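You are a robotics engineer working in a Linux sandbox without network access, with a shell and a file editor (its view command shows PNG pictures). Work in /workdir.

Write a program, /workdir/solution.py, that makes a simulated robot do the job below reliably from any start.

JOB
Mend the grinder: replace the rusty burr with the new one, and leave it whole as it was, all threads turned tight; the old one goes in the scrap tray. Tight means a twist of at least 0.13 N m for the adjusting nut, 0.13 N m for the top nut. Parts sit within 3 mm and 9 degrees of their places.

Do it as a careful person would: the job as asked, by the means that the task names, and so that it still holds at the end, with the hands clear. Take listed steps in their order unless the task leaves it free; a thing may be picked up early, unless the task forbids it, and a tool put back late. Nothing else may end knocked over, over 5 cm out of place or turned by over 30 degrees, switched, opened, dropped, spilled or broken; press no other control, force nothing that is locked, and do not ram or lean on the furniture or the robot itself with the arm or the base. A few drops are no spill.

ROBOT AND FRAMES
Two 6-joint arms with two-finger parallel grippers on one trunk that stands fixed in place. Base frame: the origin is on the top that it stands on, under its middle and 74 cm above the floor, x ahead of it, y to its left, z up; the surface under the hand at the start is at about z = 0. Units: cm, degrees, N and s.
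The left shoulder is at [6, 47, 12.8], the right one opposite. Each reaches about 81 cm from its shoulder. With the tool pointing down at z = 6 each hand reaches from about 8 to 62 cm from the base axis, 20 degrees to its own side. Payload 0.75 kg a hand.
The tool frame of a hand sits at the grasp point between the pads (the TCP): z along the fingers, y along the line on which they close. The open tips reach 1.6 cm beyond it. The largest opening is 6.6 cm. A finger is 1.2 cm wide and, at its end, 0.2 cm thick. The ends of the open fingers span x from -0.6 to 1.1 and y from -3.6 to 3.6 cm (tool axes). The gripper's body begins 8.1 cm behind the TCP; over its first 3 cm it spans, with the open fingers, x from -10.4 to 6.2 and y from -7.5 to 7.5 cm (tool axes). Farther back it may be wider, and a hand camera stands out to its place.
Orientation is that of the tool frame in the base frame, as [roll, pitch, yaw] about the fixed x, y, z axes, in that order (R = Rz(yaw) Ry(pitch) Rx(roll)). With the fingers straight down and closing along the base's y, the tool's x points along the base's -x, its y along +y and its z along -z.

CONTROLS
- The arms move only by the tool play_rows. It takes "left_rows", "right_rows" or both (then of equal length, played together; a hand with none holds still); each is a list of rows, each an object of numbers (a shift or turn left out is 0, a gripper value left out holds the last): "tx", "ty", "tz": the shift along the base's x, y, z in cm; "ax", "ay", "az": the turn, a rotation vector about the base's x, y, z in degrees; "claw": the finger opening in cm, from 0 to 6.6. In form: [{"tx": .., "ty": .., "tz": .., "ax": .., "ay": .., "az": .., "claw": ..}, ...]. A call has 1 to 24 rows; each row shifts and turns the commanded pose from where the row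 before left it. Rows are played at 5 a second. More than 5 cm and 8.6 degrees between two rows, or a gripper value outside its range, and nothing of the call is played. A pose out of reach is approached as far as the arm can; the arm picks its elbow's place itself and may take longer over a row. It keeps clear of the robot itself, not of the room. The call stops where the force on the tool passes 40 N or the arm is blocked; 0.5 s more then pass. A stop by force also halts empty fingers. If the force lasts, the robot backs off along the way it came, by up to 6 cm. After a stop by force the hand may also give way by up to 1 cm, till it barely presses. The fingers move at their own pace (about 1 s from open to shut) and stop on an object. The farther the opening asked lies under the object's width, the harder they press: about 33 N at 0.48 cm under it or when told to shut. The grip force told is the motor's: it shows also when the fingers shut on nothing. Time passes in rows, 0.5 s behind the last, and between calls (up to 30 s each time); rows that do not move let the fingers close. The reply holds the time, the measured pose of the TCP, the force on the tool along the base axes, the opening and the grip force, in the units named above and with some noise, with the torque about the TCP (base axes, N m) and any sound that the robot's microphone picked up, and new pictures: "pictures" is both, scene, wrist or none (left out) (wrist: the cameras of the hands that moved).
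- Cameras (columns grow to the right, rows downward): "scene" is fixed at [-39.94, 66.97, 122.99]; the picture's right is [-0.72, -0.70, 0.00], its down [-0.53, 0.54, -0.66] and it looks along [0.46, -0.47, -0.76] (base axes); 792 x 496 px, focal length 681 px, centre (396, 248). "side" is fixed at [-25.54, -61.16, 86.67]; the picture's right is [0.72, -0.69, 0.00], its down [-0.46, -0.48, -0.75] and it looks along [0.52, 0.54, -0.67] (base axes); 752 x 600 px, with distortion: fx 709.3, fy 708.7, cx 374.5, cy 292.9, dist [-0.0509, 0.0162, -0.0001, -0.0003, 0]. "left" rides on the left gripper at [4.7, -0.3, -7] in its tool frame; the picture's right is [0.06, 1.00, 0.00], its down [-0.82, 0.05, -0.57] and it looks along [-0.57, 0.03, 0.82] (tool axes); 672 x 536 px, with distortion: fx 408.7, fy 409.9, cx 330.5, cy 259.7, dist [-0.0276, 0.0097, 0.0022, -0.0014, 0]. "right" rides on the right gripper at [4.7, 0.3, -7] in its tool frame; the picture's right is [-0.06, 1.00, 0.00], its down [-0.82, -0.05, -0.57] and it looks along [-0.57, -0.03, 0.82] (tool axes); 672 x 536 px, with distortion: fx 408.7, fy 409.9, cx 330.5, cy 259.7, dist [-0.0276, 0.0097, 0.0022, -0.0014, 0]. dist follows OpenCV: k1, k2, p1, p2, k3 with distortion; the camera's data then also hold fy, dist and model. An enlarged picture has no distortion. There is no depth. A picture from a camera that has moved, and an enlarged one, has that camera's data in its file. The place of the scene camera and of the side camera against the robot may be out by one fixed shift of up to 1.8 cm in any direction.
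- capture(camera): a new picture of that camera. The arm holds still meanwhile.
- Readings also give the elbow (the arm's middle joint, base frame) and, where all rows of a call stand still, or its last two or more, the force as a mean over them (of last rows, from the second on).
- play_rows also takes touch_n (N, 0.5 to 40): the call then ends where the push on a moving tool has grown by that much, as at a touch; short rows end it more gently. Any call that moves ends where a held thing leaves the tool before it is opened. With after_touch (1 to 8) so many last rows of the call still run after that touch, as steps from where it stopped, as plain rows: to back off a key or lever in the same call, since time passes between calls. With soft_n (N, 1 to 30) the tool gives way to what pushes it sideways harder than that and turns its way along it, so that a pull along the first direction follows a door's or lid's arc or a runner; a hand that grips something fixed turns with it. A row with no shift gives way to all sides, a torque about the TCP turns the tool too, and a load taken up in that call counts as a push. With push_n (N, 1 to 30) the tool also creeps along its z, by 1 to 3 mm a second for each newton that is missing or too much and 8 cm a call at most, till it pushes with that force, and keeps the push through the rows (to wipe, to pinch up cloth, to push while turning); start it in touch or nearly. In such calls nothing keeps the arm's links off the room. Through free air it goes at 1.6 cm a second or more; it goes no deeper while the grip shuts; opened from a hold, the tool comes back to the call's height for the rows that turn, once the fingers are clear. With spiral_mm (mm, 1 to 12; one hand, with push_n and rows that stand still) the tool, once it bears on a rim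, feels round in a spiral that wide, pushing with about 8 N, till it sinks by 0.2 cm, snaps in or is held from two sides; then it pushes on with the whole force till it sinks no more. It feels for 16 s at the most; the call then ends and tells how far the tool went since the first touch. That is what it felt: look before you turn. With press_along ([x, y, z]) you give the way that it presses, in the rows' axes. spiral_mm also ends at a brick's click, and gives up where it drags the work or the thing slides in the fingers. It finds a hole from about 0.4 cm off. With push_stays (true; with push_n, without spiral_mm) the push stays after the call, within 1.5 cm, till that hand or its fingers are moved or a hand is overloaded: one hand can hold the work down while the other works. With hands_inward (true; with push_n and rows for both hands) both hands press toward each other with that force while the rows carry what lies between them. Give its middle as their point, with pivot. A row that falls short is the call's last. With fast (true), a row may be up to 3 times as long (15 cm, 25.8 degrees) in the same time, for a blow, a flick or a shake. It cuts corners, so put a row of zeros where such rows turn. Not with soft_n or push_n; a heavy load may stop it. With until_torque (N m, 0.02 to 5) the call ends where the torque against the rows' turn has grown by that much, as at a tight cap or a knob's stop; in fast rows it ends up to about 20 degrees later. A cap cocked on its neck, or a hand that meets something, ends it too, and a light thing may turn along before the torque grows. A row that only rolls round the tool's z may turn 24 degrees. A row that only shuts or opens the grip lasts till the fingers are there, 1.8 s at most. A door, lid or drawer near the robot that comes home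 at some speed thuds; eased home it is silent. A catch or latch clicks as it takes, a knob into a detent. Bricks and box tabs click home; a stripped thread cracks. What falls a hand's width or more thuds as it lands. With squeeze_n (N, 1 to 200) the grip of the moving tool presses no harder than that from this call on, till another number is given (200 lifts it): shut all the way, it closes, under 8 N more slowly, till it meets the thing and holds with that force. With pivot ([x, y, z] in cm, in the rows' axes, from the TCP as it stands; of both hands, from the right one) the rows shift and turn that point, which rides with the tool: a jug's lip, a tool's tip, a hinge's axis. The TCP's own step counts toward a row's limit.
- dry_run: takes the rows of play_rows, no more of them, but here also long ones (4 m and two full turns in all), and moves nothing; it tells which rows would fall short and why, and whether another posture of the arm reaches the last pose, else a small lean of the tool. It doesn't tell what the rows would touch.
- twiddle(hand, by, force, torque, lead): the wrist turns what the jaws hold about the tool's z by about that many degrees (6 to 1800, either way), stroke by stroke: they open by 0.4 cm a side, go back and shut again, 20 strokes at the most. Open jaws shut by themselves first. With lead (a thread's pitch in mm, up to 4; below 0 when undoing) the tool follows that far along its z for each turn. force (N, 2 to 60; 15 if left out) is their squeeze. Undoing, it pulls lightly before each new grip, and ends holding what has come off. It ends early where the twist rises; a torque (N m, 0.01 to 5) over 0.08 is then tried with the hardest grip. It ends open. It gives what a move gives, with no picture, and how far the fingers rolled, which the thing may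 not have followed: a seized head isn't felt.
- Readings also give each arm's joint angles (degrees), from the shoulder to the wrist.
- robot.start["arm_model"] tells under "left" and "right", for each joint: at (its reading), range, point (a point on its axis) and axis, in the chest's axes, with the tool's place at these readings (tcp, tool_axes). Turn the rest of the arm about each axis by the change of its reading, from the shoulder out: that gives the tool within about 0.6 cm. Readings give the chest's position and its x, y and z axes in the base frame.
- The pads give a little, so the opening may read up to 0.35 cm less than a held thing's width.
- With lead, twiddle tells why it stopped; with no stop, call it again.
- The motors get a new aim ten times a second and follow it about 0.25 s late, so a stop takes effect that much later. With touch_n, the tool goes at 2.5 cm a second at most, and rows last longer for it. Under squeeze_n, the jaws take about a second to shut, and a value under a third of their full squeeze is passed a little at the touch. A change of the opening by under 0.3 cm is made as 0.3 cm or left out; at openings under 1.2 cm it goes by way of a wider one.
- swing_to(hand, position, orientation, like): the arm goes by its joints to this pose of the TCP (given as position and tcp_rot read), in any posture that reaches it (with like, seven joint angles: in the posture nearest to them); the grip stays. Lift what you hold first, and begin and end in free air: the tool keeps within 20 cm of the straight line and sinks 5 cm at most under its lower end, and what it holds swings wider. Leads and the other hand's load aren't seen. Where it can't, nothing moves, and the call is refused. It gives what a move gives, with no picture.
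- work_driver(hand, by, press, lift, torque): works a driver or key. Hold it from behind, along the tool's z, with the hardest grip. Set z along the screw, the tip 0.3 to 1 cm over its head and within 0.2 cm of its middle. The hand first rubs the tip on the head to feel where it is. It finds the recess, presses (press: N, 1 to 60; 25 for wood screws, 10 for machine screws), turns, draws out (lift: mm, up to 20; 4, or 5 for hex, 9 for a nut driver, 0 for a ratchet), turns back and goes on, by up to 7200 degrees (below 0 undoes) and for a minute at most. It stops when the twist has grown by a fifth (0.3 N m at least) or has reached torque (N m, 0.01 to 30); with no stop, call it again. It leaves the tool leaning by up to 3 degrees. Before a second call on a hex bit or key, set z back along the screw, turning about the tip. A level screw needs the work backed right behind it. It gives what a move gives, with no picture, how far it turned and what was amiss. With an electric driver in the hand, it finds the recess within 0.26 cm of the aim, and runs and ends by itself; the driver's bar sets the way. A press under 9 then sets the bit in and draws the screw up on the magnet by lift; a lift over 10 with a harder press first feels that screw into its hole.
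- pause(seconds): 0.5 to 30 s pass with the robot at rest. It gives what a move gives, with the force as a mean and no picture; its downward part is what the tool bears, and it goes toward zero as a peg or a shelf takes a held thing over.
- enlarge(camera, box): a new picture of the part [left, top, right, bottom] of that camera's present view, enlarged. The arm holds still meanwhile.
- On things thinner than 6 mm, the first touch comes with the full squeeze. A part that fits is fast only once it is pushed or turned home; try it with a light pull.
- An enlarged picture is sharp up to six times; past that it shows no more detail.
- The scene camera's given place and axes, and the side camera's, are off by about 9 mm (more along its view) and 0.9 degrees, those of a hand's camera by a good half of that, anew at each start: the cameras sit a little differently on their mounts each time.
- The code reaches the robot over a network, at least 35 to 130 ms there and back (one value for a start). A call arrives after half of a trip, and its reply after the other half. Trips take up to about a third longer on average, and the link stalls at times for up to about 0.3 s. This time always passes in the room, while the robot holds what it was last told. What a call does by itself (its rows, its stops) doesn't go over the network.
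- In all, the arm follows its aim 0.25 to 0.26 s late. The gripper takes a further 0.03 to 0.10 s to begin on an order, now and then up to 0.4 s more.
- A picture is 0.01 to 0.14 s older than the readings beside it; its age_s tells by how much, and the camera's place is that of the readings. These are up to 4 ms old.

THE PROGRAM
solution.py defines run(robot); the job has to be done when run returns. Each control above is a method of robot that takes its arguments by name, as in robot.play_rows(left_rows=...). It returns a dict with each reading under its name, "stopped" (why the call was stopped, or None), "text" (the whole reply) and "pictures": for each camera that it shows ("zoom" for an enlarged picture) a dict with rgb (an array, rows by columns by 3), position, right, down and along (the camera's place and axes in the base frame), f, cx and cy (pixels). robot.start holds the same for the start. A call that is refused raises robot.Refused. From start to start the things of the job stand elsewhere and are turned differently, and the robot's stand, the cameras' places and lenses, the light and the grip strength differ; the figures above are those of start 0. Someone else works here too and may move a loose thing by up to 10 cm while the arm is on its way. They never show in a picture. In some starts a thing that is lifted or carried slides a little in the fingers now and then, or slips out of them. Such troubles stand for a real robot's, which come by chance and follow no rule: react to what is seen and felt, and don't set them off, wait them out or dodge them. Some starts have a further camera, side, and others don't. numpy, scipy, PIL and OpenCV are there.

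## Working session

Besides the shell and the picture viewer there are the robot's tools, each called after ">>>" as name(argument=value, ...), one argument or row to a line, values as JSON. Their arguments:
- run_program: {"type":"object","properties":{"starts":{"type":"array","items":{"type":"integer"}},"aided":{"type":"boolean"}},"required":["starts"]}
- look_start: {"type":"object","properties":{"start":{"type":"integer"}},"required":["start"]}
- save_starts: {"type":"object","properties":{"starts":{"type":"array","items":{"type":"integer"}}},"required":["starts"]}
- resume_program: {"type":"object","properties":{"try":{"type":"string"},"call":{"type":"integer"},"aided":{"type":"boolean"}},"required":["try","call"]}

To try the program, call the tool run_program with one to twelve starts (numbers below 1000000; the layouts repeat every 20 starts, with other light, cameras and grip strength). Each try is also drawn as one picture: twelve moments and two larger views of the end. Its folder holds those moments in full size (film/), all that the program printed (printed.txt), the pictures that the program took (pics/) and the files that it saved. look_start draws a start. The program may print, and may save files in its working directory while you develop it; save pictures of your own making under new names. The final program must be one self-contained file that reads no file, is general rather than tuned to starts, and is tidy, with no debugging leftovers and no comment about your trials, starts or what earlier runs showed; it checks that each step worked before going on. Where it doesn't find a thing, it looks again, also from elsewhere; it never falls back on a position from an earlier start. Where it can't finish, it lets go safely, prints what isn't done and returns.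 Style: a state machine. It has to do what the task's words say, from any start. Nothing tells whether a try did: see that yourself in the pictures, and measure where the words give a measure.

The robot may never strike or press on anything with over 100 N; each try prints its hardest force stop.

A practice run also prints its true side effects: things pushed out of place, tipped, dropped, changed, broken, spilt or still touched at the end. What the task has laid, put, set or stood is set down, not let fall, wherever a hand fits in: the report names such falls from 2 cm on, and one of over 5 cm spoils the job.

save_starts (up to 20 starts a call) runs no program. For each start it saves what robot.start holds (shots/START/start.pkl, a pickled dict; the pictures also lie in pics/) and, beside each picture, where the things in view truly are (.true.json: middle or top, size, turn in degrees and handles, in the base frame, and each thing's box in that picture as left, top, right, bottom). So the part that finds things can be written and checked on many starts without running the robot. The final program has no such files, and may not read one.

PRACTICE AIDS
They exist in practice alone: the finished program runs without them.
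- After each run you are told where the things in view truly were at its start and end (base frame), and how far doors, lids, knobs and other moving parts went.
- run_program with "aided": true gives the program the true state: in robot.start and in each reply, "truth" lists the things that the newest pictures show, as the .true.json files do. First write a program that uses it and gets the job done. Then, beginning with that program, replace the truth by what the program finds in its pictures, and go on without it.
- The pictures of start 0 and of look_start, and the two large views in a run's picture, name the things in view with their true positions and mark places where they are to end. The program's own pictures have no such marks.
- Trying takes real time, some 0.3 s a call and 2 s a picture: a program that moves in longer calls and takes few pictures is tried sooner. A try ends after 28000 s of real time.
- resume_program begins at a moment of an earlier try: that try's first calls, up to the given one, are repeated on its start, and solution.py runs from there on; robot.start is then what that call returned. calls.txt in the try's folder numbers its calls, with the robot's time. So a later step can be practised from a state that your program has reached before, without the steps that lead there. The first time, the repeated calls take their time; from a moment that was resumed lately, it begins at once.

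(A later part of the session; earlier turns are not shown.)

>>> resume_program(
  try="runs/011_start3",
  call=99,
  aided=true,
)

```text
start 3: the program ran to its end; ended at 186 s after 81 calls; force stops 0; side effects: boxmill nut is still touched; picture: runs/019_start3/film.png
truly, at the start (base frame, cm): grinder middle [27.2, 11.2, 9.3], turned -105.0 degrees; burr middle [12.9, -10.0, 1.8], turned -121.0 degrees; hopper cover middle [27.5, 11.1, 12.2], turned -105.0 degrees; locking collar middle [27.5, 11.1, 15.5], turned -105.0 degrees; grinder crank middle [26.4, 7.0, 17.9], turned -105.0 degrees; adjusting nut middle [27.5, 11.1, 14.6], turned -105.0 degrees; top nut middle [27.5, 11.1, 18.4], turned -105.0 degrees; boxmill scrap top [30.6, -9.0, 0.4], turned -120.0 degrees; leaflet middle [53.7, 23.5, 13.3], turned -108.0 degrees; scrap tray middle [30.6, -9.0, 1.1], turned -120.0 degrees
truly, at the end (base frame, cm): grinder middle [27.2, 11.2, 9.3], turned -105.0 degrees; burr middle [12.9, -10.0, 1.8], turned -121.0 degrees; hopper cover middle [27.5, 11.1, 12.2], turned -105.0 degrees; locking collar middle [27.5, 11.2, 15.6], turned -104.0 degrees; grinder crank middle [26.3, 6.9, 17.7], turned -105.0 degrees; adjusting nut middle [27.5, 11.1, 14.6], turned -105.0 degrees; top nut middle [27.5, 11.1, 18.8], turned -154.0 degrees; boxmill scrap top [30.6, -9.0, 0.4], turned -120.0 degrees; scrap tray middle [30.6, -9.0, 1.1], turned -120.0 degrees; leaflet middle [53.7, 23.5, 13.3], turned -108.0 degrees
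 0 [0.0, 18.6]
  undo t 179.5 p [27.51 11.16 19.55] face 7.9 tilt 0.6 F [-0.3  1.2  0.2] M [-0.03 -0.01 -0.05] w 2.38 30.2 
  e [ 0.07  0.02 -0.03 -0.16  0.06  0.57] 
   T top nut [27.5, 11.1, 18.8] [2.5, 2.5, 2.0] yaw -165.0 tilt 0 [17.8, 19.8]
   T grinder [27.2, 11.2, 9.3] [13.6, 14.2, 18.6] yaw -105.0 tilt 0 [0.0, 18.6]
  undo t 180.3 p [27.51 11.17 19.54] face 9.6 tilt 0.5 F [-1.4  1.1 -0.4] M [0.09 0.   0.  ] w 2.38 29.7 
  e [ 0.08 -0.02  0.01 -0.16 -0.03  0.38] 
   T top nut [27.5, 11.1, 18.8] [2.5, 2.5, 2.0] yaw -163.0 tilt 0 [17.8, 19.8]
   T grinder [27.2, 11.2, 9.3] [13.6, 14.2, 18.6] yaw -105.0 tilt 0 [0.0, 18.6]
  undo t 181.2 p [27.51 11.17 19.54] face 11.2 tilt 0.5 F [-1.   1.9 -0.4] M [-0.05 -0.06 -0.02] w 2.38 29.5 
  e [ 0.06  0.01 -0.03 -0.12  0.04  0.26] 
   T top nut [27.5, 11.1, 18.8] [2.5, 2.5, 2.0] yaw -162.0 tilt 0 [17.8, 19.8]
   T grinder [27.2, 11.2, 9.3] [13.6, 14.2, 18.6] yaw -105.0 tilt 0 [0.0, 18.6]
  undo t 182.1 p [27.51 11.17 19.55] face 12.5 tilt 0.6 F [-0.3  2.3  0.4] M [-0.08 -0.09 -0.04] w 2.38 29.7 
  e [ 0.09  0.03 -0.03 -0.19  0.04  0.5 ] 
   T top nut [27.5, 11.1, 18.8] [2.5, 2.5, 2.0] yaw -160.0 tilt 0 [17.8, 19.8]
   T grinder [27.2, 11.2, 9.3] [13.6, 14.2, 18.6] yaw -105.0 tilt 0 [0.0, 18.6]
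  undo t 182.9 p [27.51 11.17 19.55] face 14.2 tilt 0.5 F [0.  2.1 0. ] M [-0.1  -0.1  -0.02] w 2.38 30.0 
  e [ 0.05 -0.01  0.01 -0.11 -0.02  0.26] 
   T top nut [27.5, 11.1, 18.8] [2.5, 2.5, 2.0] yaw -159.0 tilt 0 [17.8, 19.8]
   T grinder [27.2, 11.2, 9.3] [13.6, 14.2, 18.6] yaw -105.0 tilt 0 [0.0, 18.6]
  undo t 183.8 p [27.51 11.17 19.55] face 15.4 tilt 0.5 F [-0.5  2.  -0.4] M [-0.1  -0.11 -0.07] w 2.38 30.1 
  e [ 0.08  0.01 -0.01 -0.18  0.02  0.59] 
   T top nut [27.5, 11.1, 18.8] [2.5, 2.5, 2.0] yaw -157.0 tilt 0 [17.8, 19.8]
   T grinder [27.2, 11.2, 9.3] [13.6, 14.2, 18.6] yaw -105.0 tilt 0 [0.0, 18.6]
  undo t 184.7 p [27.5  11.17 19.55] face 17.2 tilt 0.6 F [-0.8  2.2  0.2] M [-0.17 -0.11 -0.02] w 2.38 29.3 
  e [ 0.09  0.03 -0.04 -0.21  0.04  0.3 ] 
   T top nut [27.5, 11.1, 18.8] [2.5, 2.5, 2.0] yaw -155.0 tilt 0 [17.8, 19.8]
   T grinder [27.2, 11.2, 9.3] [13.6, 14.2, 18.6] yaw -105.0 tilt 0 [0.0, 18.6]
  undo t 185.5 p [27.5  11.17 19.55] face 18.4 tilt 0.5 F [0.4 1.6 0.1] M [-0.14 -0.08  0.01] w 2.38 30.4 
  e [ 0.06  0.01 -0.01 -0.15  0.    0.57] 
   T top nut [27.5, 11.1, 18.8] [2.5, 2.5, 2.0] yaw -154.0 tilt 0 [17.8, 19.8]
   T grinder [27.2, 11.2, 9.3] [13.6, 14.2, 18.6] yaw -105.0 tilt 0 [0.0, 18.6]
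```

```bash
cd /workdir && python - <<'EOF'
import re,glob
f=sorted(glob.glob('runs/*_start3'))[-1]
o=''
for l in open(f+'/printed.txt'):
    l=l.strip()
    if l.startswith(('sight','shut','snap')): continue
    if l.startswith('T '): m=re.match(r'T (.*?) (\[.*?\]).*yaw (\S+) tilt (\S+)',l); o+=' | %s %s %s %s'%(m[1][:3],m[2],m[3],m[4])
    elif l.startswith('e '): o+=' e6 '+l.split(']')[0].split()[-1]+l.split(']')[1][:90]
    else: m=re.match(r'(\S+).*face (\S+).*F (\[.*?\]) M (\[.*?\]) w (\S+)',l); o+='\n'+' '.join(m.groups())
print(o)
EOF
```

```text
 | top [27.5, 11.1, 19.0] -149.0 0 | gri [27.2, 11.2, 9.3] -105.0 0
spun 145.4 [-3.2  5.6 -1.4] [0.13 0.01 0.05] 2.38 e6 -0.55 | top [27.5, 11.1, 18.9] -110.0 0 | gri [27.2, 11.2, 9.3] -105.0 0
spun 145.8 [-0.1 -2.   3. ] [0.06 0.21 0.01] 2.41 e6 -0.62 | top [27.5, 11.1, 18.8] -69.0 0 | gri [27.2, 11.2, 9.3] -105.0 0
spun 21.9 [-1.1  1.2  2.6] [-0.04 -0.04 -0.04] 2.38 e6 0. stopped in row 6 (left hand): the torque grew by the amount asked; the commanded pose is  | top [27.5, 11.1, 18.8] -151.0 0 | gri [27.2, 11.2, 9.3] -105.0 0
step 20.5 [0.2 0.3 0.2] [ 0.03 -0.08 -0.01] 2.38 e6 -0.11 | top [27.5, 11.1, 18.8] -153.0 0 | gri [27.2, 11.2, 9.3] -105.0 0
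step 19.2 [ 0.8 -0.8  1.5] [0.18 0.04 0.02] 2.38 e6 -0.29 | top [27.5, 11.1, 18.8] -154.0 0 | gri [27.2, 11.2, 9.3] -105.0 0
step 17.9 [ 0.8 -0.7 -1. ] [0.11 0.   0.05] 2.38 e6 -0.51 | top [27.5, 11.1, 18.8] -155.0 0 | gri [27.2, 11.2, 9.3] -105.0 0
step 16.3 [ 1.6 -2.   0.3] [0.17 0.01 0.03] 2.38 e6 -0.38 | top [27.5, 11.1, 18.8] -157.0 0 | gri [27.2, 11.2, 9.3] -105.0 0
step 14.7 [ 1.2 -2.6  0. ] [0.26 0.06 0.04] 2.38 e6 -0.32 | top [27.5, 11.1, 18.8] -159.0 0 | gri [27.2, 11.2, 9.3] -105.0 0
step 13.3 [ 1.  -1.6 -2.2] [0.17 0.04 0.03] 2.38 e6 -0.38 | top [27.5, 11.1, 18.8] -160.0 0 | gri [27.2, 11.2, 9.3] -105.0 0
step 11.8 [ 1.6 -1.6 -2. ] [0.17 0.02 0.02] 2.38 e6 -0.41 | top [27.5, 11.1, 18.8] -161.0 0 | gri [27.2, 11.2, 9.3] -105.0 0
step 10.2 [ 0.9 -1.9 -1.9] [0.17 0.05 0.03] 2.38 e6 -0.26 | top [27.5, 11.1, 18.8] -163.0 0 | gri [27.2, 11.2, 9.3] -105.0 0
step 8.8 [ 1.4 -2.2 -1.6] [0.23 0.05 0.05] 2.38 e6 -0.35 | top [27.5, 11.1, 18.8] -164.0 0 | gri [27.2, 11.2, 9.3] -105.0 0
step 7.3 [ 1.3 -2.7 -1.8] [0.21 0.01 0.05] 2.38 e6 -0.38 | top [27.5, 11.1, 18.8] -166.0 0 | gri [27.2, 11.2, 9.3] -105.0 0
step 5.7 [ 0.9 -2.3 -0.4] [0.21 0.03 0.02] 2.38 e6 -0.24 | top [27.5, 11.1, 18.8] -167.0 0 | gri [27.2, 11.2, 9.3] -105.0 0
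step 4.3 [ 0.5 -1.7 -0.8] [0.2  0.07 0.03] 2.38 e6 -0.33 | top [27.5, 11.1, 18.8] -169.0 0 | gri [27.2, 11.2, 9.3] -105.0 0
step 2.8 [ 1.3 -1.9  0.5] [0.19 0.02 0.03] 2.38 e6 -0.37 | top [27.5, 11.1, 18.8] -170.0 0 | gri [27.2, 11.2, 9.3] -105.0 0
step 1.1 [ 0.7 -2.6  1.1] [0.18 0.03 0.03] 2.38 e6 -0.12 | top [27.5, 11.1, 18.8] -172.0 0 | gri [27.2, 11.2, 9.3] -105.0 0
undo 2.0 [ 1.2  0.5 -0.1] [ 0.05  0.   -0.01] 2.38 e6 0.46 | top [27.5, 11.1, 18.8] -171.0 0 | gri [27.2, 11.2, 9.3] -105.0 0
undo 3.5 [ 0.2  0.4 -0.3] [ 0.09 -0.01 -0.01] 2.38 e6 0.49 | top [27.5, 11.1, 18.8] -169.0 0 | gri [27.2, 11.2, 9.3] -105.0 0
undo 5.2 [-1.4  2.1 -1. ] [ 0.01 -0.05 -0.05] 2.38 e6 0.27 | top [27.5, 11.1, 18.8] -168.0 0 | gri [27.2, 11.2, 9.3] -105.0 0
undo 6.4 [-0.5  0.6  0.2] [ 0.1  -0.01 -0.03] 2.38 e6 0.59 | top [27.5, 11.1, 18.8] -166.0 0 | gri [27.2, 11.2, 9.3] -105.0 0
undo 7.9 [-0.3  1.2  0.2] [-0.03 -0.01 -0.05] 2.38 e6 0.57 | top [27.5, 11.1, 18.8] -165.0 0 | gri [27.2, 11.2, 9.3] -105.0 0
undo 9.6 [-1.4  1.1 -0.4] [0.09 0.   0.  ] 2.38 e6 0.38 | top [27.5, 11.1, 18.8] -163.0 0 | gri [27.2, 11.2, 9.3] -105.0 0
undo 11.2 [-1.   1.9 -0.4] [-0.05 -0.06 -0.02] 2.38 e6 0.26 | top [27.5, 11.1, 18.8] -162.0 0 | gri [27.2, 11.2, 9.3] -105.0 0
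undo 12.5 [-0.3  2.3  0.4] [-0.08 -0.09 -0.04] 2.38 e6 0.5 | top [27.5, 11.1, 18.8] -160.0 0 | gri [27.2, 11.2, 9.3] -105.0 0
undo 14.2 [0.  2.1 0. ] [-0.1  -0.1  -0.02] 2.38 e6 0.26 | top [27.5, 11.1, 18.8] -159.0 0 | gri [27.2, 11.2, 9.3] -105.0 0
undo 15.4 [-0.5  2.  -0.4] [-0.1  -0.11 -0.07] 2.38 e6 0.59 | top [27.5, 11.1, 18.8] -157.0 0 | gri [27.2, 11.2, 9.3] -105.0 0
undo 17.2 [-0.8  2.2  0.2] [-0.17 -0.11 -0.02] 2.38 e6 0.3 | top [27.5, 11.1, 18.8] -155.0 0 | gri [27.2, 11.2, 9.3] -105.0 0
undo 18.4 [0.4 1.6 0.1] [-0.14 -0.08  0.01] 2.38 e6 0.57 | top [27.5, 11.1, 18.8] -154.0 0 | gri [27.2, 11.2, 9.3] -105.0 0
```

```bash
cd /workdir && ls && wc -l src/* dev/* 2>/dev/null
```

```text
__pycache__
dev
pics
runs
shots
solution.py
src
start0
v
    69 src/a_geom.py
    60 src/b_model.py
   166 src/c_vision.py
   192 src/d_arm.py
    63 src/e_calib.py
    31 dev/base0.py
    40 dev/base1.py
    38 dev/base2.py
    39 dev/base3.py
    25 dev/dr.py
    26 dev/e1.py
    14 dev/e10.py
    18 dev/e11.py
    20 dev/e12.py
    35 dev/e2.py
    17 dev/e3.py
    13 dev/e4.py
    14 dev/e5.py
    15 dev/e6.py
    17 dev/e7.py
    10 dev/e8.py
    22 dev/e9.py
    26 dev/fing.py
    60 dev/fing2.py
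    16 dev/fric.py
    20 dev/fric2.py
    48 dev/gm.py
    11 dev/h.py
    33 dev/kin.py
    27 dev/ld.py
     5 dev/mk.sh
    15 dev/plot.py
   266 dev/poses.pkl
    17 dev/rec.py
    82 dev/shape.py
    10 dev/sheet.py
  1580 total
```

```bash
cd /workdir && cat src/a_geom.py src/b_model.py src/c_vision.py
```

```text
import numpy as np
import cv2
from scipy.ndimage import gaussian_filter1d, map_coordinates
from scipy.optimize import least_squares
from scipy.spatial.transform import Rotation

# ---------------------------------------------------------------- geometry (cm, degrees)

inv = np.linalg.inv
norm = np.linalg.norm


def frame(at=(0, 0, 0), turn=(0, 0, 0)):
    """Rigid transform from a position and a rotation vector."""
    T = np.eye(4)
    T[:3, :3] = Rotation.from_rotvec(np.array(turn, float), degrees=True).as_matrix()
    T[:3, 3] = at
    return T


def upright(x, y, z=0.0, yaw=0.0):
    return frame((x, y, z), (0, 0, yaw))


def apply(T, points):
    return np.asarray(points, float) @ T[:3, :3].T + T[:3, 3]


def turn_of(T):
    return Rotation.from_matrix(T[:3, :3]).as_rotvec(degrees=True)


def twist_of(T):
    return np.r_[T[:3, 3], turn_of(T)]


def yaw_of(T):
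    return np.degrees(np.arctan2(T[1, 0], T[0, 0]))


def tilt_of(T):
    return np.degrees(np.arccos(np.clip(abs(T[2, 2]), 0, 1)))


def wrap(angle, period=360.0):
    return (angle + period / 2) % period - period / 2


def bearing(v):
    return np.degrees(np.arctan2(v[1], v[0]))


def heading(yaw):
    return np.array([np.cos(np.radians(yaw)), np.sin(np.radians(yaw))])


def spread(*sigmas):
    return np.diag(np.square(np.array(sigmas, float)))


def jacobian(function, x):
    here = function(x)
    return np.array([function(x + 1e-3 * d) - here for d in np.eye(len(x))]).T / 1e-3


def shifted(T, by):
    return frame(by) @ T


# ---------------------------------------------------------------- shapes

PAINT = dict(table=(175, 163, 130), wood=(115, 70, 38), red=(150, 42, 34), iron=(48, 46, 46), brass=(135, 95, 20),
             blue=(72, 86, 84), steel=(140, 135, 120), rust=(105, 62, 36), green=(62, 98, 58), black=(24, 23, 20))


class Solid:
    """A convex piece. Its outline counts with that weight; a crease shows even against its own paint."""

    def __init__(self, name, paint, points, weight=1.0, crease=False):
        self.name, self.paint, self.weight, self.crease = name, paint, weight, crease
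        self.points = np.asarray(points, float)


def lathe(*profile, at=(0, 0)):
    """Points of a turned shape from (radius, z) pairs."""
    ring = np.array([heading(a) for a in np.arange(0, 360, 5.0)])
    return np.concatenate([np.c_[r * ring + at, np.full(len(ring), z)] for r, z in profile])


def block(*profile, corner=0.0):
    """Points of a square shape from (half width, z) pairs."""
    angles = np.add.outer(np.arange(4) * 90.0, np.linspace(0, 90, 5) if corner else [45.0])
    return np.array([[*((half - corner) * np.sign(heading(row.mean())) + corner * heading(a)), z]
                     for half, z in profile for row in angles for a in row])


def fingers(opening):
    shape = np.array([(0.85, 0.2, 1.6), (0.85, -0.012, 1.6), (-0.12, -0.015, 1.6), (1.76, 2.16, -2.9), (2.3, 9, -2.6),
                      (-2.95, 0.78, -6.1), (-2.95, 9, -6.1)]) + (0, opening / 2, 0)
    return [Solid('finger', 'black', shape * (1, side, 1)) for side in (1, -1)]


BODY = [Solid('foot', 'wood', block((6.705, 0.1), (6.705, 1.0), corner=0.25)),
        Solid('box', 'wood', block((5.75, 0.9), (5.75, 6.6)), 0),
        Solid('plate', 'wood', block((6.355, 6.82), (6.355, 7.36), corner=0.25)),
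        Solid('throat', 'iron', lathe((3, 7.4), (4.8, 10)), 0),
        Solid('hopper', 'iron', lathe((5.005, 10), (5.005, 10.8)))]
SHAPES = {
    'burr': [Solid('burr', 'steel', lathe((1.75, 0), (1.2, 3.6)))],
    'cover': [Solid('cover', 'red', lathe((5, 0.5), (5, 0.8), (3.9, 1.66), (3, 2.2))),
              Solid('boss', 'red', lathe((1.25, 2.3), (1.25, 3.7)), 0)],
    'adjusting nut': [Solid('adjusting nut', 'brass', lathe((2.09, 0), (2.09, 1.1)))],
    'collar': [Solid('collar', 'blue', lathe((1.4, 0), (1.4, 0.9)))],
    'crank': [Solid('hub', 'iron', lathe((1.3, 0), (1.3, 1.4))),
              Solid('arm', 'iron', np.r_[lathe((1, 0.3), at=(1.8, 0.3)), lathe((0.8, 0.6), at=(3.5, 0.6))], 0),
              Solid('arm', 'iron', np.r_[lathe((1, 0.3), at=(3.5, 0.3)), lathe((1.2, 0.6), at=(8.5, 0))], 0),
              Solid('knob', 'wood', lathe((1.27, 2.16), (1.27, 3.32), (0.8, 3.73), at=(8.51, 0)))],
    'top nut': [Solid('top nut', 'brass', lathe((1.25, 0), (1.25, 1.23), (0.9, 1.77), (0.35, 1.98)))]}
SEAT = {'burr': 7.5, 'cover': 10.3, 'adjusting nut': 14.0, 'collar': 15.1, 'crank': 16.0, 'top nut': 17.4}


def placed(solids, T):
    return [Solid(s.name, s.paint, apply(T, s.points), s.weight, s.crease) for s in solids]


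def grinder_shape(stack):
    return BODY + [s for name in stack for s in placed(SHAPES[name], upright(0, 0, SEAT[name]))]


# ---------------------------------------------------------------- outline tracking

def log_colour(rgb):
    """Brightness and two hue channels; shading and colour cast only add to them."""
    r, g, b = np.moveaxis(np.log(np.asarray(rgb, np.float32) + 10), -1, 0)
    return np.stack([(r + g + b) / 4, 1.6 * (r - g), 1.1 * (g - b)], -1)


class View:
    """An undistorted picture with its pinhole camera and the camera's pose as read."""

    def __init__(self, picture):
        rgb = np.ascontiguousarray(picture['rgb'])
        self.size = np.array(rgb.shape[1::-1])
        self.f = picture['f']
        self.centre = np.array([picture['cx'], picture['cy']]) - 0.5
        if 'dist' in picture:
            ideal = np.array([[self.f, 0, self.centre[0]], [0, self.f, self.centre[1]], [0, 0, 1]])
            real = ideal.copy()
            real[1, 1] = picture['fy']
            maps = cv2.initUndistortRectifyMap(real, np.array(picture['dist'], float), None, ideal,
                                               rgb.shape[1::-1], cv2.CV_32FC1)
            rgb = cv2.remap(rgb, *maps, cv2.INTER_CUBIC, borderMode=cv2.BORDER_REPLICATE)
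        self.rgb = rgb.astype(np.float32)
        u, _, v = np.linalg.svd(np.c_[picture['right'], picture['down'], picture['along']])
        self.read = np.eye(4)
        self.read[:3, :3] = u @ v
        self.read[:3, 3] = picture['position']

    def project(self, points):
        """Pixels of points given in the camera's frame."""
        return self.f * points[..., :2] / np.maximum(points[..., 2:], 0.3) + self.centre

    def inside(self, pixels, margin=0):
        return np.all((pixels >= margin) & (pixels <= self.size - 1 - margin), -1)

    def sample(self, pixels):
        p = pixels.astype(np.float32)
        return cv2.remap(self.rgb, p[..., 0], p[..., 1], cv2.INTER_LINEAR, borderMode=cv2.BORDER_REPLICATE)

    def on_level(self, camera, pixels, z):
        """Where the rays through the pixels meet the level z, for that camera pose."""
        p = np.asarray(pixels, float)
        rays = np.concatenate([(p - self.centre) / self.f, np.ones_like(p[..., :1])], -1) @ camera[:3, :3].T
        return camera[:3, 3] + rays * (z - camera[2, 3]) / np.minimum(rays[..., 2:], -1e-3)


class Outline:
    """Points on the visible outlines of bodies, each given as (solids, pose in the camera), back to front."""

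    def __init__(self, view, bodies, traced=None, spacing=5.0):
        solids = [(b, s) for b, (model, _) in enumerate(bodies) for s in model]
        layers = np.zeros(view.size[::-1], np.uint8)
        samples = []
        for k, (b, solid) in enumerate(solids):
            seen = apply(bodies[b][1], solid.points)
            pixels = view.project(seen)
            hull = cv2.convexHull(pixels.astype(np.float32), returnPoints=False)[:, 0]
            cv2.fillConvexPoly(layers, np.round(pixels[hull] * 8).astype(np.int32), k + 1, shift=3)
            if not solid.weight or (traced is not None and b not in traced):
                continue
            after = np.roll(hull, -1)
            along = pixels[after] - pixels[hull]
            length = norm(along, axis=1) + 1e-9
            ends = np.cumsum(length)
            arc = np.arange(spacing / 2, ends[-1], spacing)
            e = np.searchsorted(ends, arc)
            i, j, t = hull[e], after[e], 1 - (ends[e] - arc) / length[e]
            at = pixels[i] + t[:, None] * along[e]
            t = t * seen[i, 2] / (t * seen[i, 2] + (1 - t) * seen[j, 2])
            points = solid.points[i] + t[:, None] * (solid.points[j] - solid.points[i])
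            normal = np.c_[along[e, 1], -along[e, 0]] / length[e, None]
            samples.append(np.c_[np.full(len(e), k), points, at, normal, i, j, t][view.inside(at, 5)])
        rows = np.concatenate(samples) if samples else np.zeros((0, 11))
        own, at, normal = rows[:, 0].astype(int) + 1, rows[:, 4:6], rows[:, 6:8]

        def layer(offset):
            p = np.clip(np.round(at + offset * normal).astype(int), 0, view.size - 1)
            return layers[p[:, 1], p[:, 0]]

        paints = log_colour([PAINT['table']] + [PAINT[s.paint] for _, s in solids])
        step = paints[layer(2.5)] - paints[own]
        crease = np.array([False] + [s.crease for _, s in solids])[own]
        keep = (layer(-1.5) <= own) & (layer(-3.5) <= own) & (layer(2.5) < own) & (layer(4) < own)
        keep &= crease | (norm(step, axis=1) > 0.05)
        own, rows = own[keep] - 1, rows[keep]
        self.view, self.layers, self.solids, self.rows = view, layers, solids, rows
        self.points, self.pixels, self.normal, self.step = rows[:, 1:4], rows[:, 4:6], rows[:, 6:8], step[keep]
        self.body = np.array([b for b, _ in solids])[own]
        self.weight = np.array([s.weight for _, s in solids], float)[own]
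        self.name = np.array([s.name for _, s in solids])[own]

    def search(self, reach):
        """Offset along its normal of the likeliest colour edge for each point, and the edge's quality (0 to 1)."""
        count = len(self.pixels)
        if not count:
            return np.zeros(0), np.zeros(0)
        offsets = np.arange(-reach - 3, reach + 3.01, 0.5)
        line = self.pixels[:, None] + offsets[None, :, None] * self.normal[:, None]
        tangent = self.normal[:, None, ::-1] * [1, -1]
        profile = np.mean([self.view.sample(line + s * tangent) for s in (-2, -1, 0, 1, 2)], 0)
        slope = gaussian_filter1d(profile, 1.8, axis=1, order=1) * 2
        change = gaussian_filter1d(log_colour(profile), 1.8, axis=1, order=1) * 2
        strength = norm(change, axis=2)
        size = norm(self.step, axis=1)
        agree = np.einsum('nkc,nc->nk', change, self.step) / (strength * size[:, None] + 1e-6)
        trust = np.clip(size / 0.7, 0, 1)[:, None]
        strength *= 1 - trust + trust * np.clip(0.25 + agree, 0, 1)
        strength *= self.view.inside(line, 1)
        score = np.sqrt(strength) * np.exp(-0.5 * (offsets / (1.2 * reach)) ** 2)
        peak = np.zeros(score.shape, bool)
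        peak[:, 6:-6] = (strength[:, 6:-6] >= strength[:, 5:-7]) & (strength[:, 6:-6] > strength[:, 7:-5])
        best = np.clip(np.argmax(score * peak, 1), 6, len(offsets) - 7)
        n = np.arange(count)
        quality = np.clip((strength[n, best] - 0.012) / 0.04, 0, 1) * peak[n, best]
        window = best[:, None] + np.arange(-4, 5)
        ridge = np.einsum('nkc,nc->nk', slope[n[:, None], window], slope[n, best])
        top = 1 + np.argmax(ridge[:, 1:-1], 1)
        a, b, c = (ridge[n, top + d] for d in (-1, 0, 1))
        fine = np.clip(0.5 * (a - c) / np.minimum(a - 2 * b + c, -1e-6), -1, 1)
        return offsets[best + top - 4] + 0.5 * fine, quality


class Fit:
    """A body's pose in the camera, fitted to edges about a guess with that covariance in the body's axes."""

    def __init__(self, view, solids, guess, covariance, reach, behind=(), before=()):
        prior = inv(covariance)
        self.view, self.pose, self.support = view, guess, 0.0
        self.outline, self.hit = None, np.zeros(0, bool)
        state = np.zeros(6)
        reaches = [reach]
        while reaches[-1] > 3:
            reaches.append(max(3, reaches[-1] * 0.6))
        for reach in reaches + [2.5]:
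            outline = Outline(view, [*behind, (solids, self.pose), *before], traced=[len(behind)])
            if len(outline.pixels) < 8:
                return
            offset, quality = outline.search(reach)
            target = outline.pixels + offset[:, None] * outline.normal

            def misfit(x):
                seen = view.project(apply(guess @ frame(x[:3], x[3:]), outline.points))
                return np.sum((seen - target) * outline.normal, 1)

            slopes = jacobian(misfit, state)
            noise = max(1.5, reach / 2)
            for scale in np.array([0.6, 0.4, 0.3, 0.25, 0.2]) * reach:
                miss = misfit(state)
                weight = outline.weight * quality / (1 + (miss / scale) ** 2) / noise ** 2
                information = slopes.T @ (weight[:, None] * slopes)
                state = state - np.linalg.solve(information + prior, slopes.T @ (weight * miss) + prior @ state)
            self.pose = guess @ frame(state[:3], state[3:])
        self.outline, self.information = outline, information
        self.hit = (np.abs(misfit(state)) < 1.0 + view.f / 1000) & (quality > 0.2)
        self.spread = np.sqrt(np.diag(inv(information + prior)))
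        self.support = float(np.average(self.hit, weights=outline.weight))

    def share(self, *names):
        """The share of the outline points of these solids that lie on an edge."""
        if self.outline is None:
            return 0.0
        chosen = np.isin(self.outline.name, names)
        return float(self.hit[chosen].mean()) if chosen.sum() >= 4 else 0.0
```

```bash
cd /workdir && cat src/d_arm.py src/e_calib.py
```

```text
# ---------------------------------------------------------------- an arm

JOINTS = [0, 1, 3, 4, 5, 6]
BAND = np.array([0.2, 0.6, 0.3, 0.3, 0.25, 0.25])       # how far a joint trails its aim before it moves
LEAVE = np.array([0.03, 0.05, 0.05, 0.5, 0.4, 0.4])     # joint errors not worth chasing


def pointing_down(at, yaw, lean=0.0):
    """Tool pose with the camera looking toward the yaw; a lean swings the fingertips that way."""
    return upright(*at, yaw) @ frame(turn=(0, 180 - lean, 0))


def facing(tool):
    return bearing(-tool[:2, 0])


class Arm:
    """Moves one arm in true coordinates, allowing for its joints' offsets and friction."""

    def __init__(self, robot, side):
        self.robot, self.side = robot, side
        model, chest = robot.start['arm_model'][side], np.array(robot.start['chest position'], float)
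        chest = np.round(chest, 1)
        axes = np.array(model['axis'], float)[JOINTS]
        self.axes = axes / norm(axes, axis=1)[:, None]
        self.points = np.array(model['point'], float)[JOINTS] + chest
        self.zero = np.array(model['at'], float)[JOINTS]
        self.limits = np.array(model['range'], float)[JOINTS]
        self.shoulder = self.points[1]
        u, _, v = np.linalg.svd(np.array(model['tool_axes'], float).T)
        self.tip = np.eye(4)
        self.tip[:3, :3], self.tip[:3, 3] = u @ v, model['tcp'] + chest
        self.offsets, self.sag = np.zeros(6), np.zeros(6)
        self.note(robot.start)
        self.aim = self.solve(pointing_down(self.read[:3, 3], 0), self.q)
        self.mount = inv(self.read) @ View(robot.start['pictures'][side]).read

    def forward(self, q, slopes=False):
        T, lines = np.eye(4), []
        for axis, point, angle in zip(self.axes, self.points, q - self.zero):
            lines.append((apply(T, point), T[:3, :3] @ axis))
            T = T @ frame(point, axis * angle) @ frame(-point)
        T = T @ self.tip
        if slopes:
            return T, np.array([np.r_[np.radians(np.cross(a, T[:3, 3] - p)), a] for p, a in lines]).T
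        return T

    def solve(self, T, q, free=slice(0, 6), rounds=30):
        q = np.array(q, float)
        for _ in range(rounds):
            now, slopes = self.forward(q, True)
            miss = np.r_[T[:3, 3] - now[:3, 3], turn_of(T @ inv(now))][free]
            if norm(miss) < 1e-3:
                break
            slopes = slopes[free, free]
            step = slopes.T @ np.linalg.solve(slopes @ slopes.T + 1e-5 * np.eye(len(miss)), miss)
            q[free] += step * min(1, 20 / np.abs(step).max())
        return q

    def note(self, reply):
        """Takes over the readings of a reply."""
        side = self.side
        self.read = frame(reply[side + '_position'])
        self.read[:3, :3] = Rotation.from_euler('xyz', reply[side + '_tcp_rot'], degrees=True).as_matrix()
        self.q = self.solve(self.read, np.array(reply[side + '_joint angles'])[JOINTS], rounds=2)
        self.force = np.array(reply[side + '_wrist_force'])
        self.moment = np.array(reply[side + '_moment'])
        self.opening = reply[side + '_opening']
        self.reply = reply
        return reply

    @property
    def pose(self):
        return self.forward(self.q + self.offsets)

    @property
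    def camera(self):
        return self.pose @ self.mount

    def outward(self, at):
        return bearing(np.asarray(at)[:2] - self.shoulder[:2])

    def roll(self, tool):
        return wrap(facing(tool) - self.outward(tool[:3, 3]))

    @property
    def slack(self):
        """Where in its friction band each joint is aimed."""
        return np.clip(self.aim - self.q - self.sag, -BAND, BAND)

    def play(self, postures, free=True, **options):
        """Aims the joints at these angles in turn, over and above their sag, which moves in free air reveal."""
        start, before, rows = self.q, self.forward(self.aim), []
        for posture in postures:
            turn = 23.9 if np.allclose(self.aim[:5], (posture + self.sag)[:5]) else 8.4
            self.aim = posture + self.sag
            after = self.forward(self.aim)
            step = np.r_[after[:3, 3] - before[:3, 3], turn_of(after @ inv(before))]
            parts = int(max(norm(step[:3]) / 4.5, norm(step[3:]) / turn)) + 1
            rows += [dict(zip(('tx', 'ty', 'tz', 'ax', 'ay', 'az'), (step / parts).tolist()))] * parts
            before = after
        stopped = None
        while rows and not stopped:
            stopped = self.note(self.robot.play_rows(**{self.side + '_rows': rows[:24]}, **options))['stopped']
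            rows = rows[24:]
        if stopped:
            self.aim = self.q
        elif free:
            moved = self.q - start
            slack = np.where(np.abs(moved) > 2 * BAND, 0.5 * (self.slack + BAND * np.sign(moved)), self.slack)
            self.sag = np.clip(self.aim - self.q - slack, -2, 2)
            self.aim = self.q + slack + self.sag
        return stopped

    def anchor(self):
        """Gives the arm its present pose as an outright command, so that its aim is known exactly."""
        tool = self.forward(self.q + self.sag)
        angles = Rotation.from_matrix(tool[:3, :3]).as_euler('xyz', degrees=True)
        self.aim = self.q + self.sag
        self.note(self.robot.swing_to(hand=self.side, position=tool[:3, 3].tolist(), orientation=angles.tolist(),
                                      like=self.reply[self.side + '_joint angles']))

    def glide(self, target, pace=2.5, **options):
        """A straight move of that many cm a row; the wrist rolls the way that its limits allow."""
        start = self.pose
        shift, roll = target[:3, 3] - start[:3, 3], self.roll(target) - self.roll(start)
        leans = [turn_of(inv(pointing_down(T[:3, 3], facing(T))) @ T) for T in (start, target)]
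        count = int(max(norm(shift) / pace, abs(roll) / 7, norm(leans[1] - leans[0]) / 5)) + 1
        q, postures = self.q + self.offsets, []
        slack = self.slack
        for t in np.linspace(0, 1, count + 1)[1:]:
            at = start[:3, 3] + t * shift
            tool = pointing_down(at, self.outward(at) + self.roll(start) + t * roll)
            following = self.solve(tool @ frame(turn=leans[0] + t * (leans[1] - leans[0])), q)
            slack = np.clip(slack + 5 * (following - q), -BAND, BAND)
            q = following
            postures.append(q - self.offsets + slack)
        return self.play(postures, **options)

    def nudge(self, target, rows=1, **options):
        """A short move in which each joint is first taken across its friction band."""
        now = self.q + self.offsets
        goal = self.solve(target, now)
        goal[3:] = np.where(np.abs(goal - now) < LEAVE, now, goal)[3:]
        step = self.solve(target, goal, slice(0, 3)) - now
        moving = np.abs(step) > np.minimum(LEAVE, 0.05)
        slack = np.where(moving, BAND * np.sign(step), 0.5 * self.slack)
        return self.play([self.q + slack + moving * step * t for t in np.linspace(0, 1, rows + 1)[1:]], **options)

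    def miss(self, target):
        """How far the tool is from the target: sideways, in height, and turned."""
        pose = self.pose
        shift = pose[:3, 3] - target[:3, 3]
        return norm(shift[:2]), abs(shift[2]), norm(turn_of(inv(pose) @ target))

    def settle(self, target, sideways=0.05, height=0.12, tries=12):
        for _ in range(tries):
            if np.all(np.array(self.miss(target)) < (sideways, height, 0.9)):
                return True
            self.nudge(target)
        return False

    def creep(self, target, step=0.5, **options):
        """A straight move in short steps, each corrected by the readings."""
        rise = target[2, 3] - self.pose[2, 3]
        count = int(abs(rise) / step) + 1
        for left in range(count - 1, -1, -1):
            stopped = self.nudge(shifted(target, (0, 0, -rise * left / count)), rows=2, **options)
            if stopped:
                return stopped
        return None

    def spin(self, by, pace=23.0, **options):
        """Rolls the wrist while the other joints rest in the middle of their friction bands."""
        count = int(abs(by) / pace) + 1
        roll = np.eye(6)[5] * (by + BAND[5] * np.sign(by))
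        return self.play([self.q + roll * t for t in np.linspace(0, 1, count + 1)], **options)

    def grip(self, opening, **options):
        self.note(self.robot.play_rows(**{self.side + '_rows': [{'claw': float(opening)}]}, **options))
        return self.opening

    def look(self, box=None):
        if box is None:
            return View(self.robot.capture(camera=self.side)['pictures'][self.side])
        return View(self.robot.enlarge(camera=self.side, box=[int(b) for b in box])['pictures']['zoom'])

    def hand(self):
        """The fingers as a body in the hand's camera."""
        return fingers(self.opening), inv(self.mount)


# ---------------------------------------------------------------- calibration

class Calibration:
    """Kalman filter over both arms' joint offsets and camera mounts and the grinder's place."""

    def __init__(self, arms):
        self.arms = arms
        self.mounts = [arm.mount for arm in arms]
        self.state = np.zeros(27)
        self.covariance = spread(*[1.2, 1.5, 2, 2.5, 2.5, 3, 0.05, 0.05, 0.06, 0.15, 0.15, 0.15] * 2, 2, 2, 10)
        self.postures = [arm.q for arm in arms]

    @property
    def grinder(self):
        return upright(*self.state[24:26], 0, self.state[26])

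    def place_grinder(self, pose, sigma):
        self.state[24:] = *pose[:2, 3], yaw_of(pose)
        self.covariance[24:], self.covariance[:, 24:] = 0, 0
        self.loosen(sigma, 4 * sigma)

    def loosen(self, shift, turn):
        """The grinder may have been moved by about that much."""
        self.covariance[24:, 24:] += spread(shift, shift, turn)

    def set_mount(self, arm, mount):
        self.mounts[self.arms.index(arm)] = arm.mount = mount

    def camera(self, arm, state):
        k = self.arms.index(arm)
        own = state[12 * k:12 * k + 12]
        return arm.forward(arm.q + own[:6]) @ self.mounts[k] @ frame(own[6:9], own[9:])

    def expected(self, arm, state):
        return inv(self.camera(arm, state)) @ upright(*state[24:26], 0, state[26])

    def predict(self, arm):
        """The grinder's pose in the arm's camera, and its covariance."""
        k = self.arms.index(arm)
        travel = np.minimum(np.abs(arm.q - self.postures[k]) / 30, 1)
        self.covariance[12 * k:12 * k + 6, 12 * k:12 * k + 6] += np.diag(0.03 ** 2 + 0.08 ** 2 * travel)
        self.postures[k] = arm.q
        pose = self.expected(arm, self.state)
        slopes = jacobian(lambda x: twist_of(inv(pose) @ self.expected(arm, x)), self.state)
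        return pose, slopes @ self.covariance @ slopes.T

    def update(self, arm, fit):
        weight = inv(np.eye(6) + fit.information @ spread(0.01, 0.01, 0.02, 0.05, 0.05, 0.1)) @ fit.information
        prior, state = inv(self.covariance), self.state.copy()

        def misfit(x):
            return twist_of(inv(fit.pose) @ self.expected(arm, x))

        for _ in range(2):
            slopes = jacobian(misfit, state)
            normal = prior + slopes.T @ weight @ slopes
            state -= np.linalg.solve(normal, prior @ (state - self.state) + slopes.T @ weight @ misfit(state))
        self.state, self.covariance = state, inv(normal)
        for k, each in enumerate(self.arms):
            own = state[12 * k:12 * k + 12]
            each.offsets, each.mount = own[:6], self.mounts[k] @ frame(own[6:9], own[9:])
```

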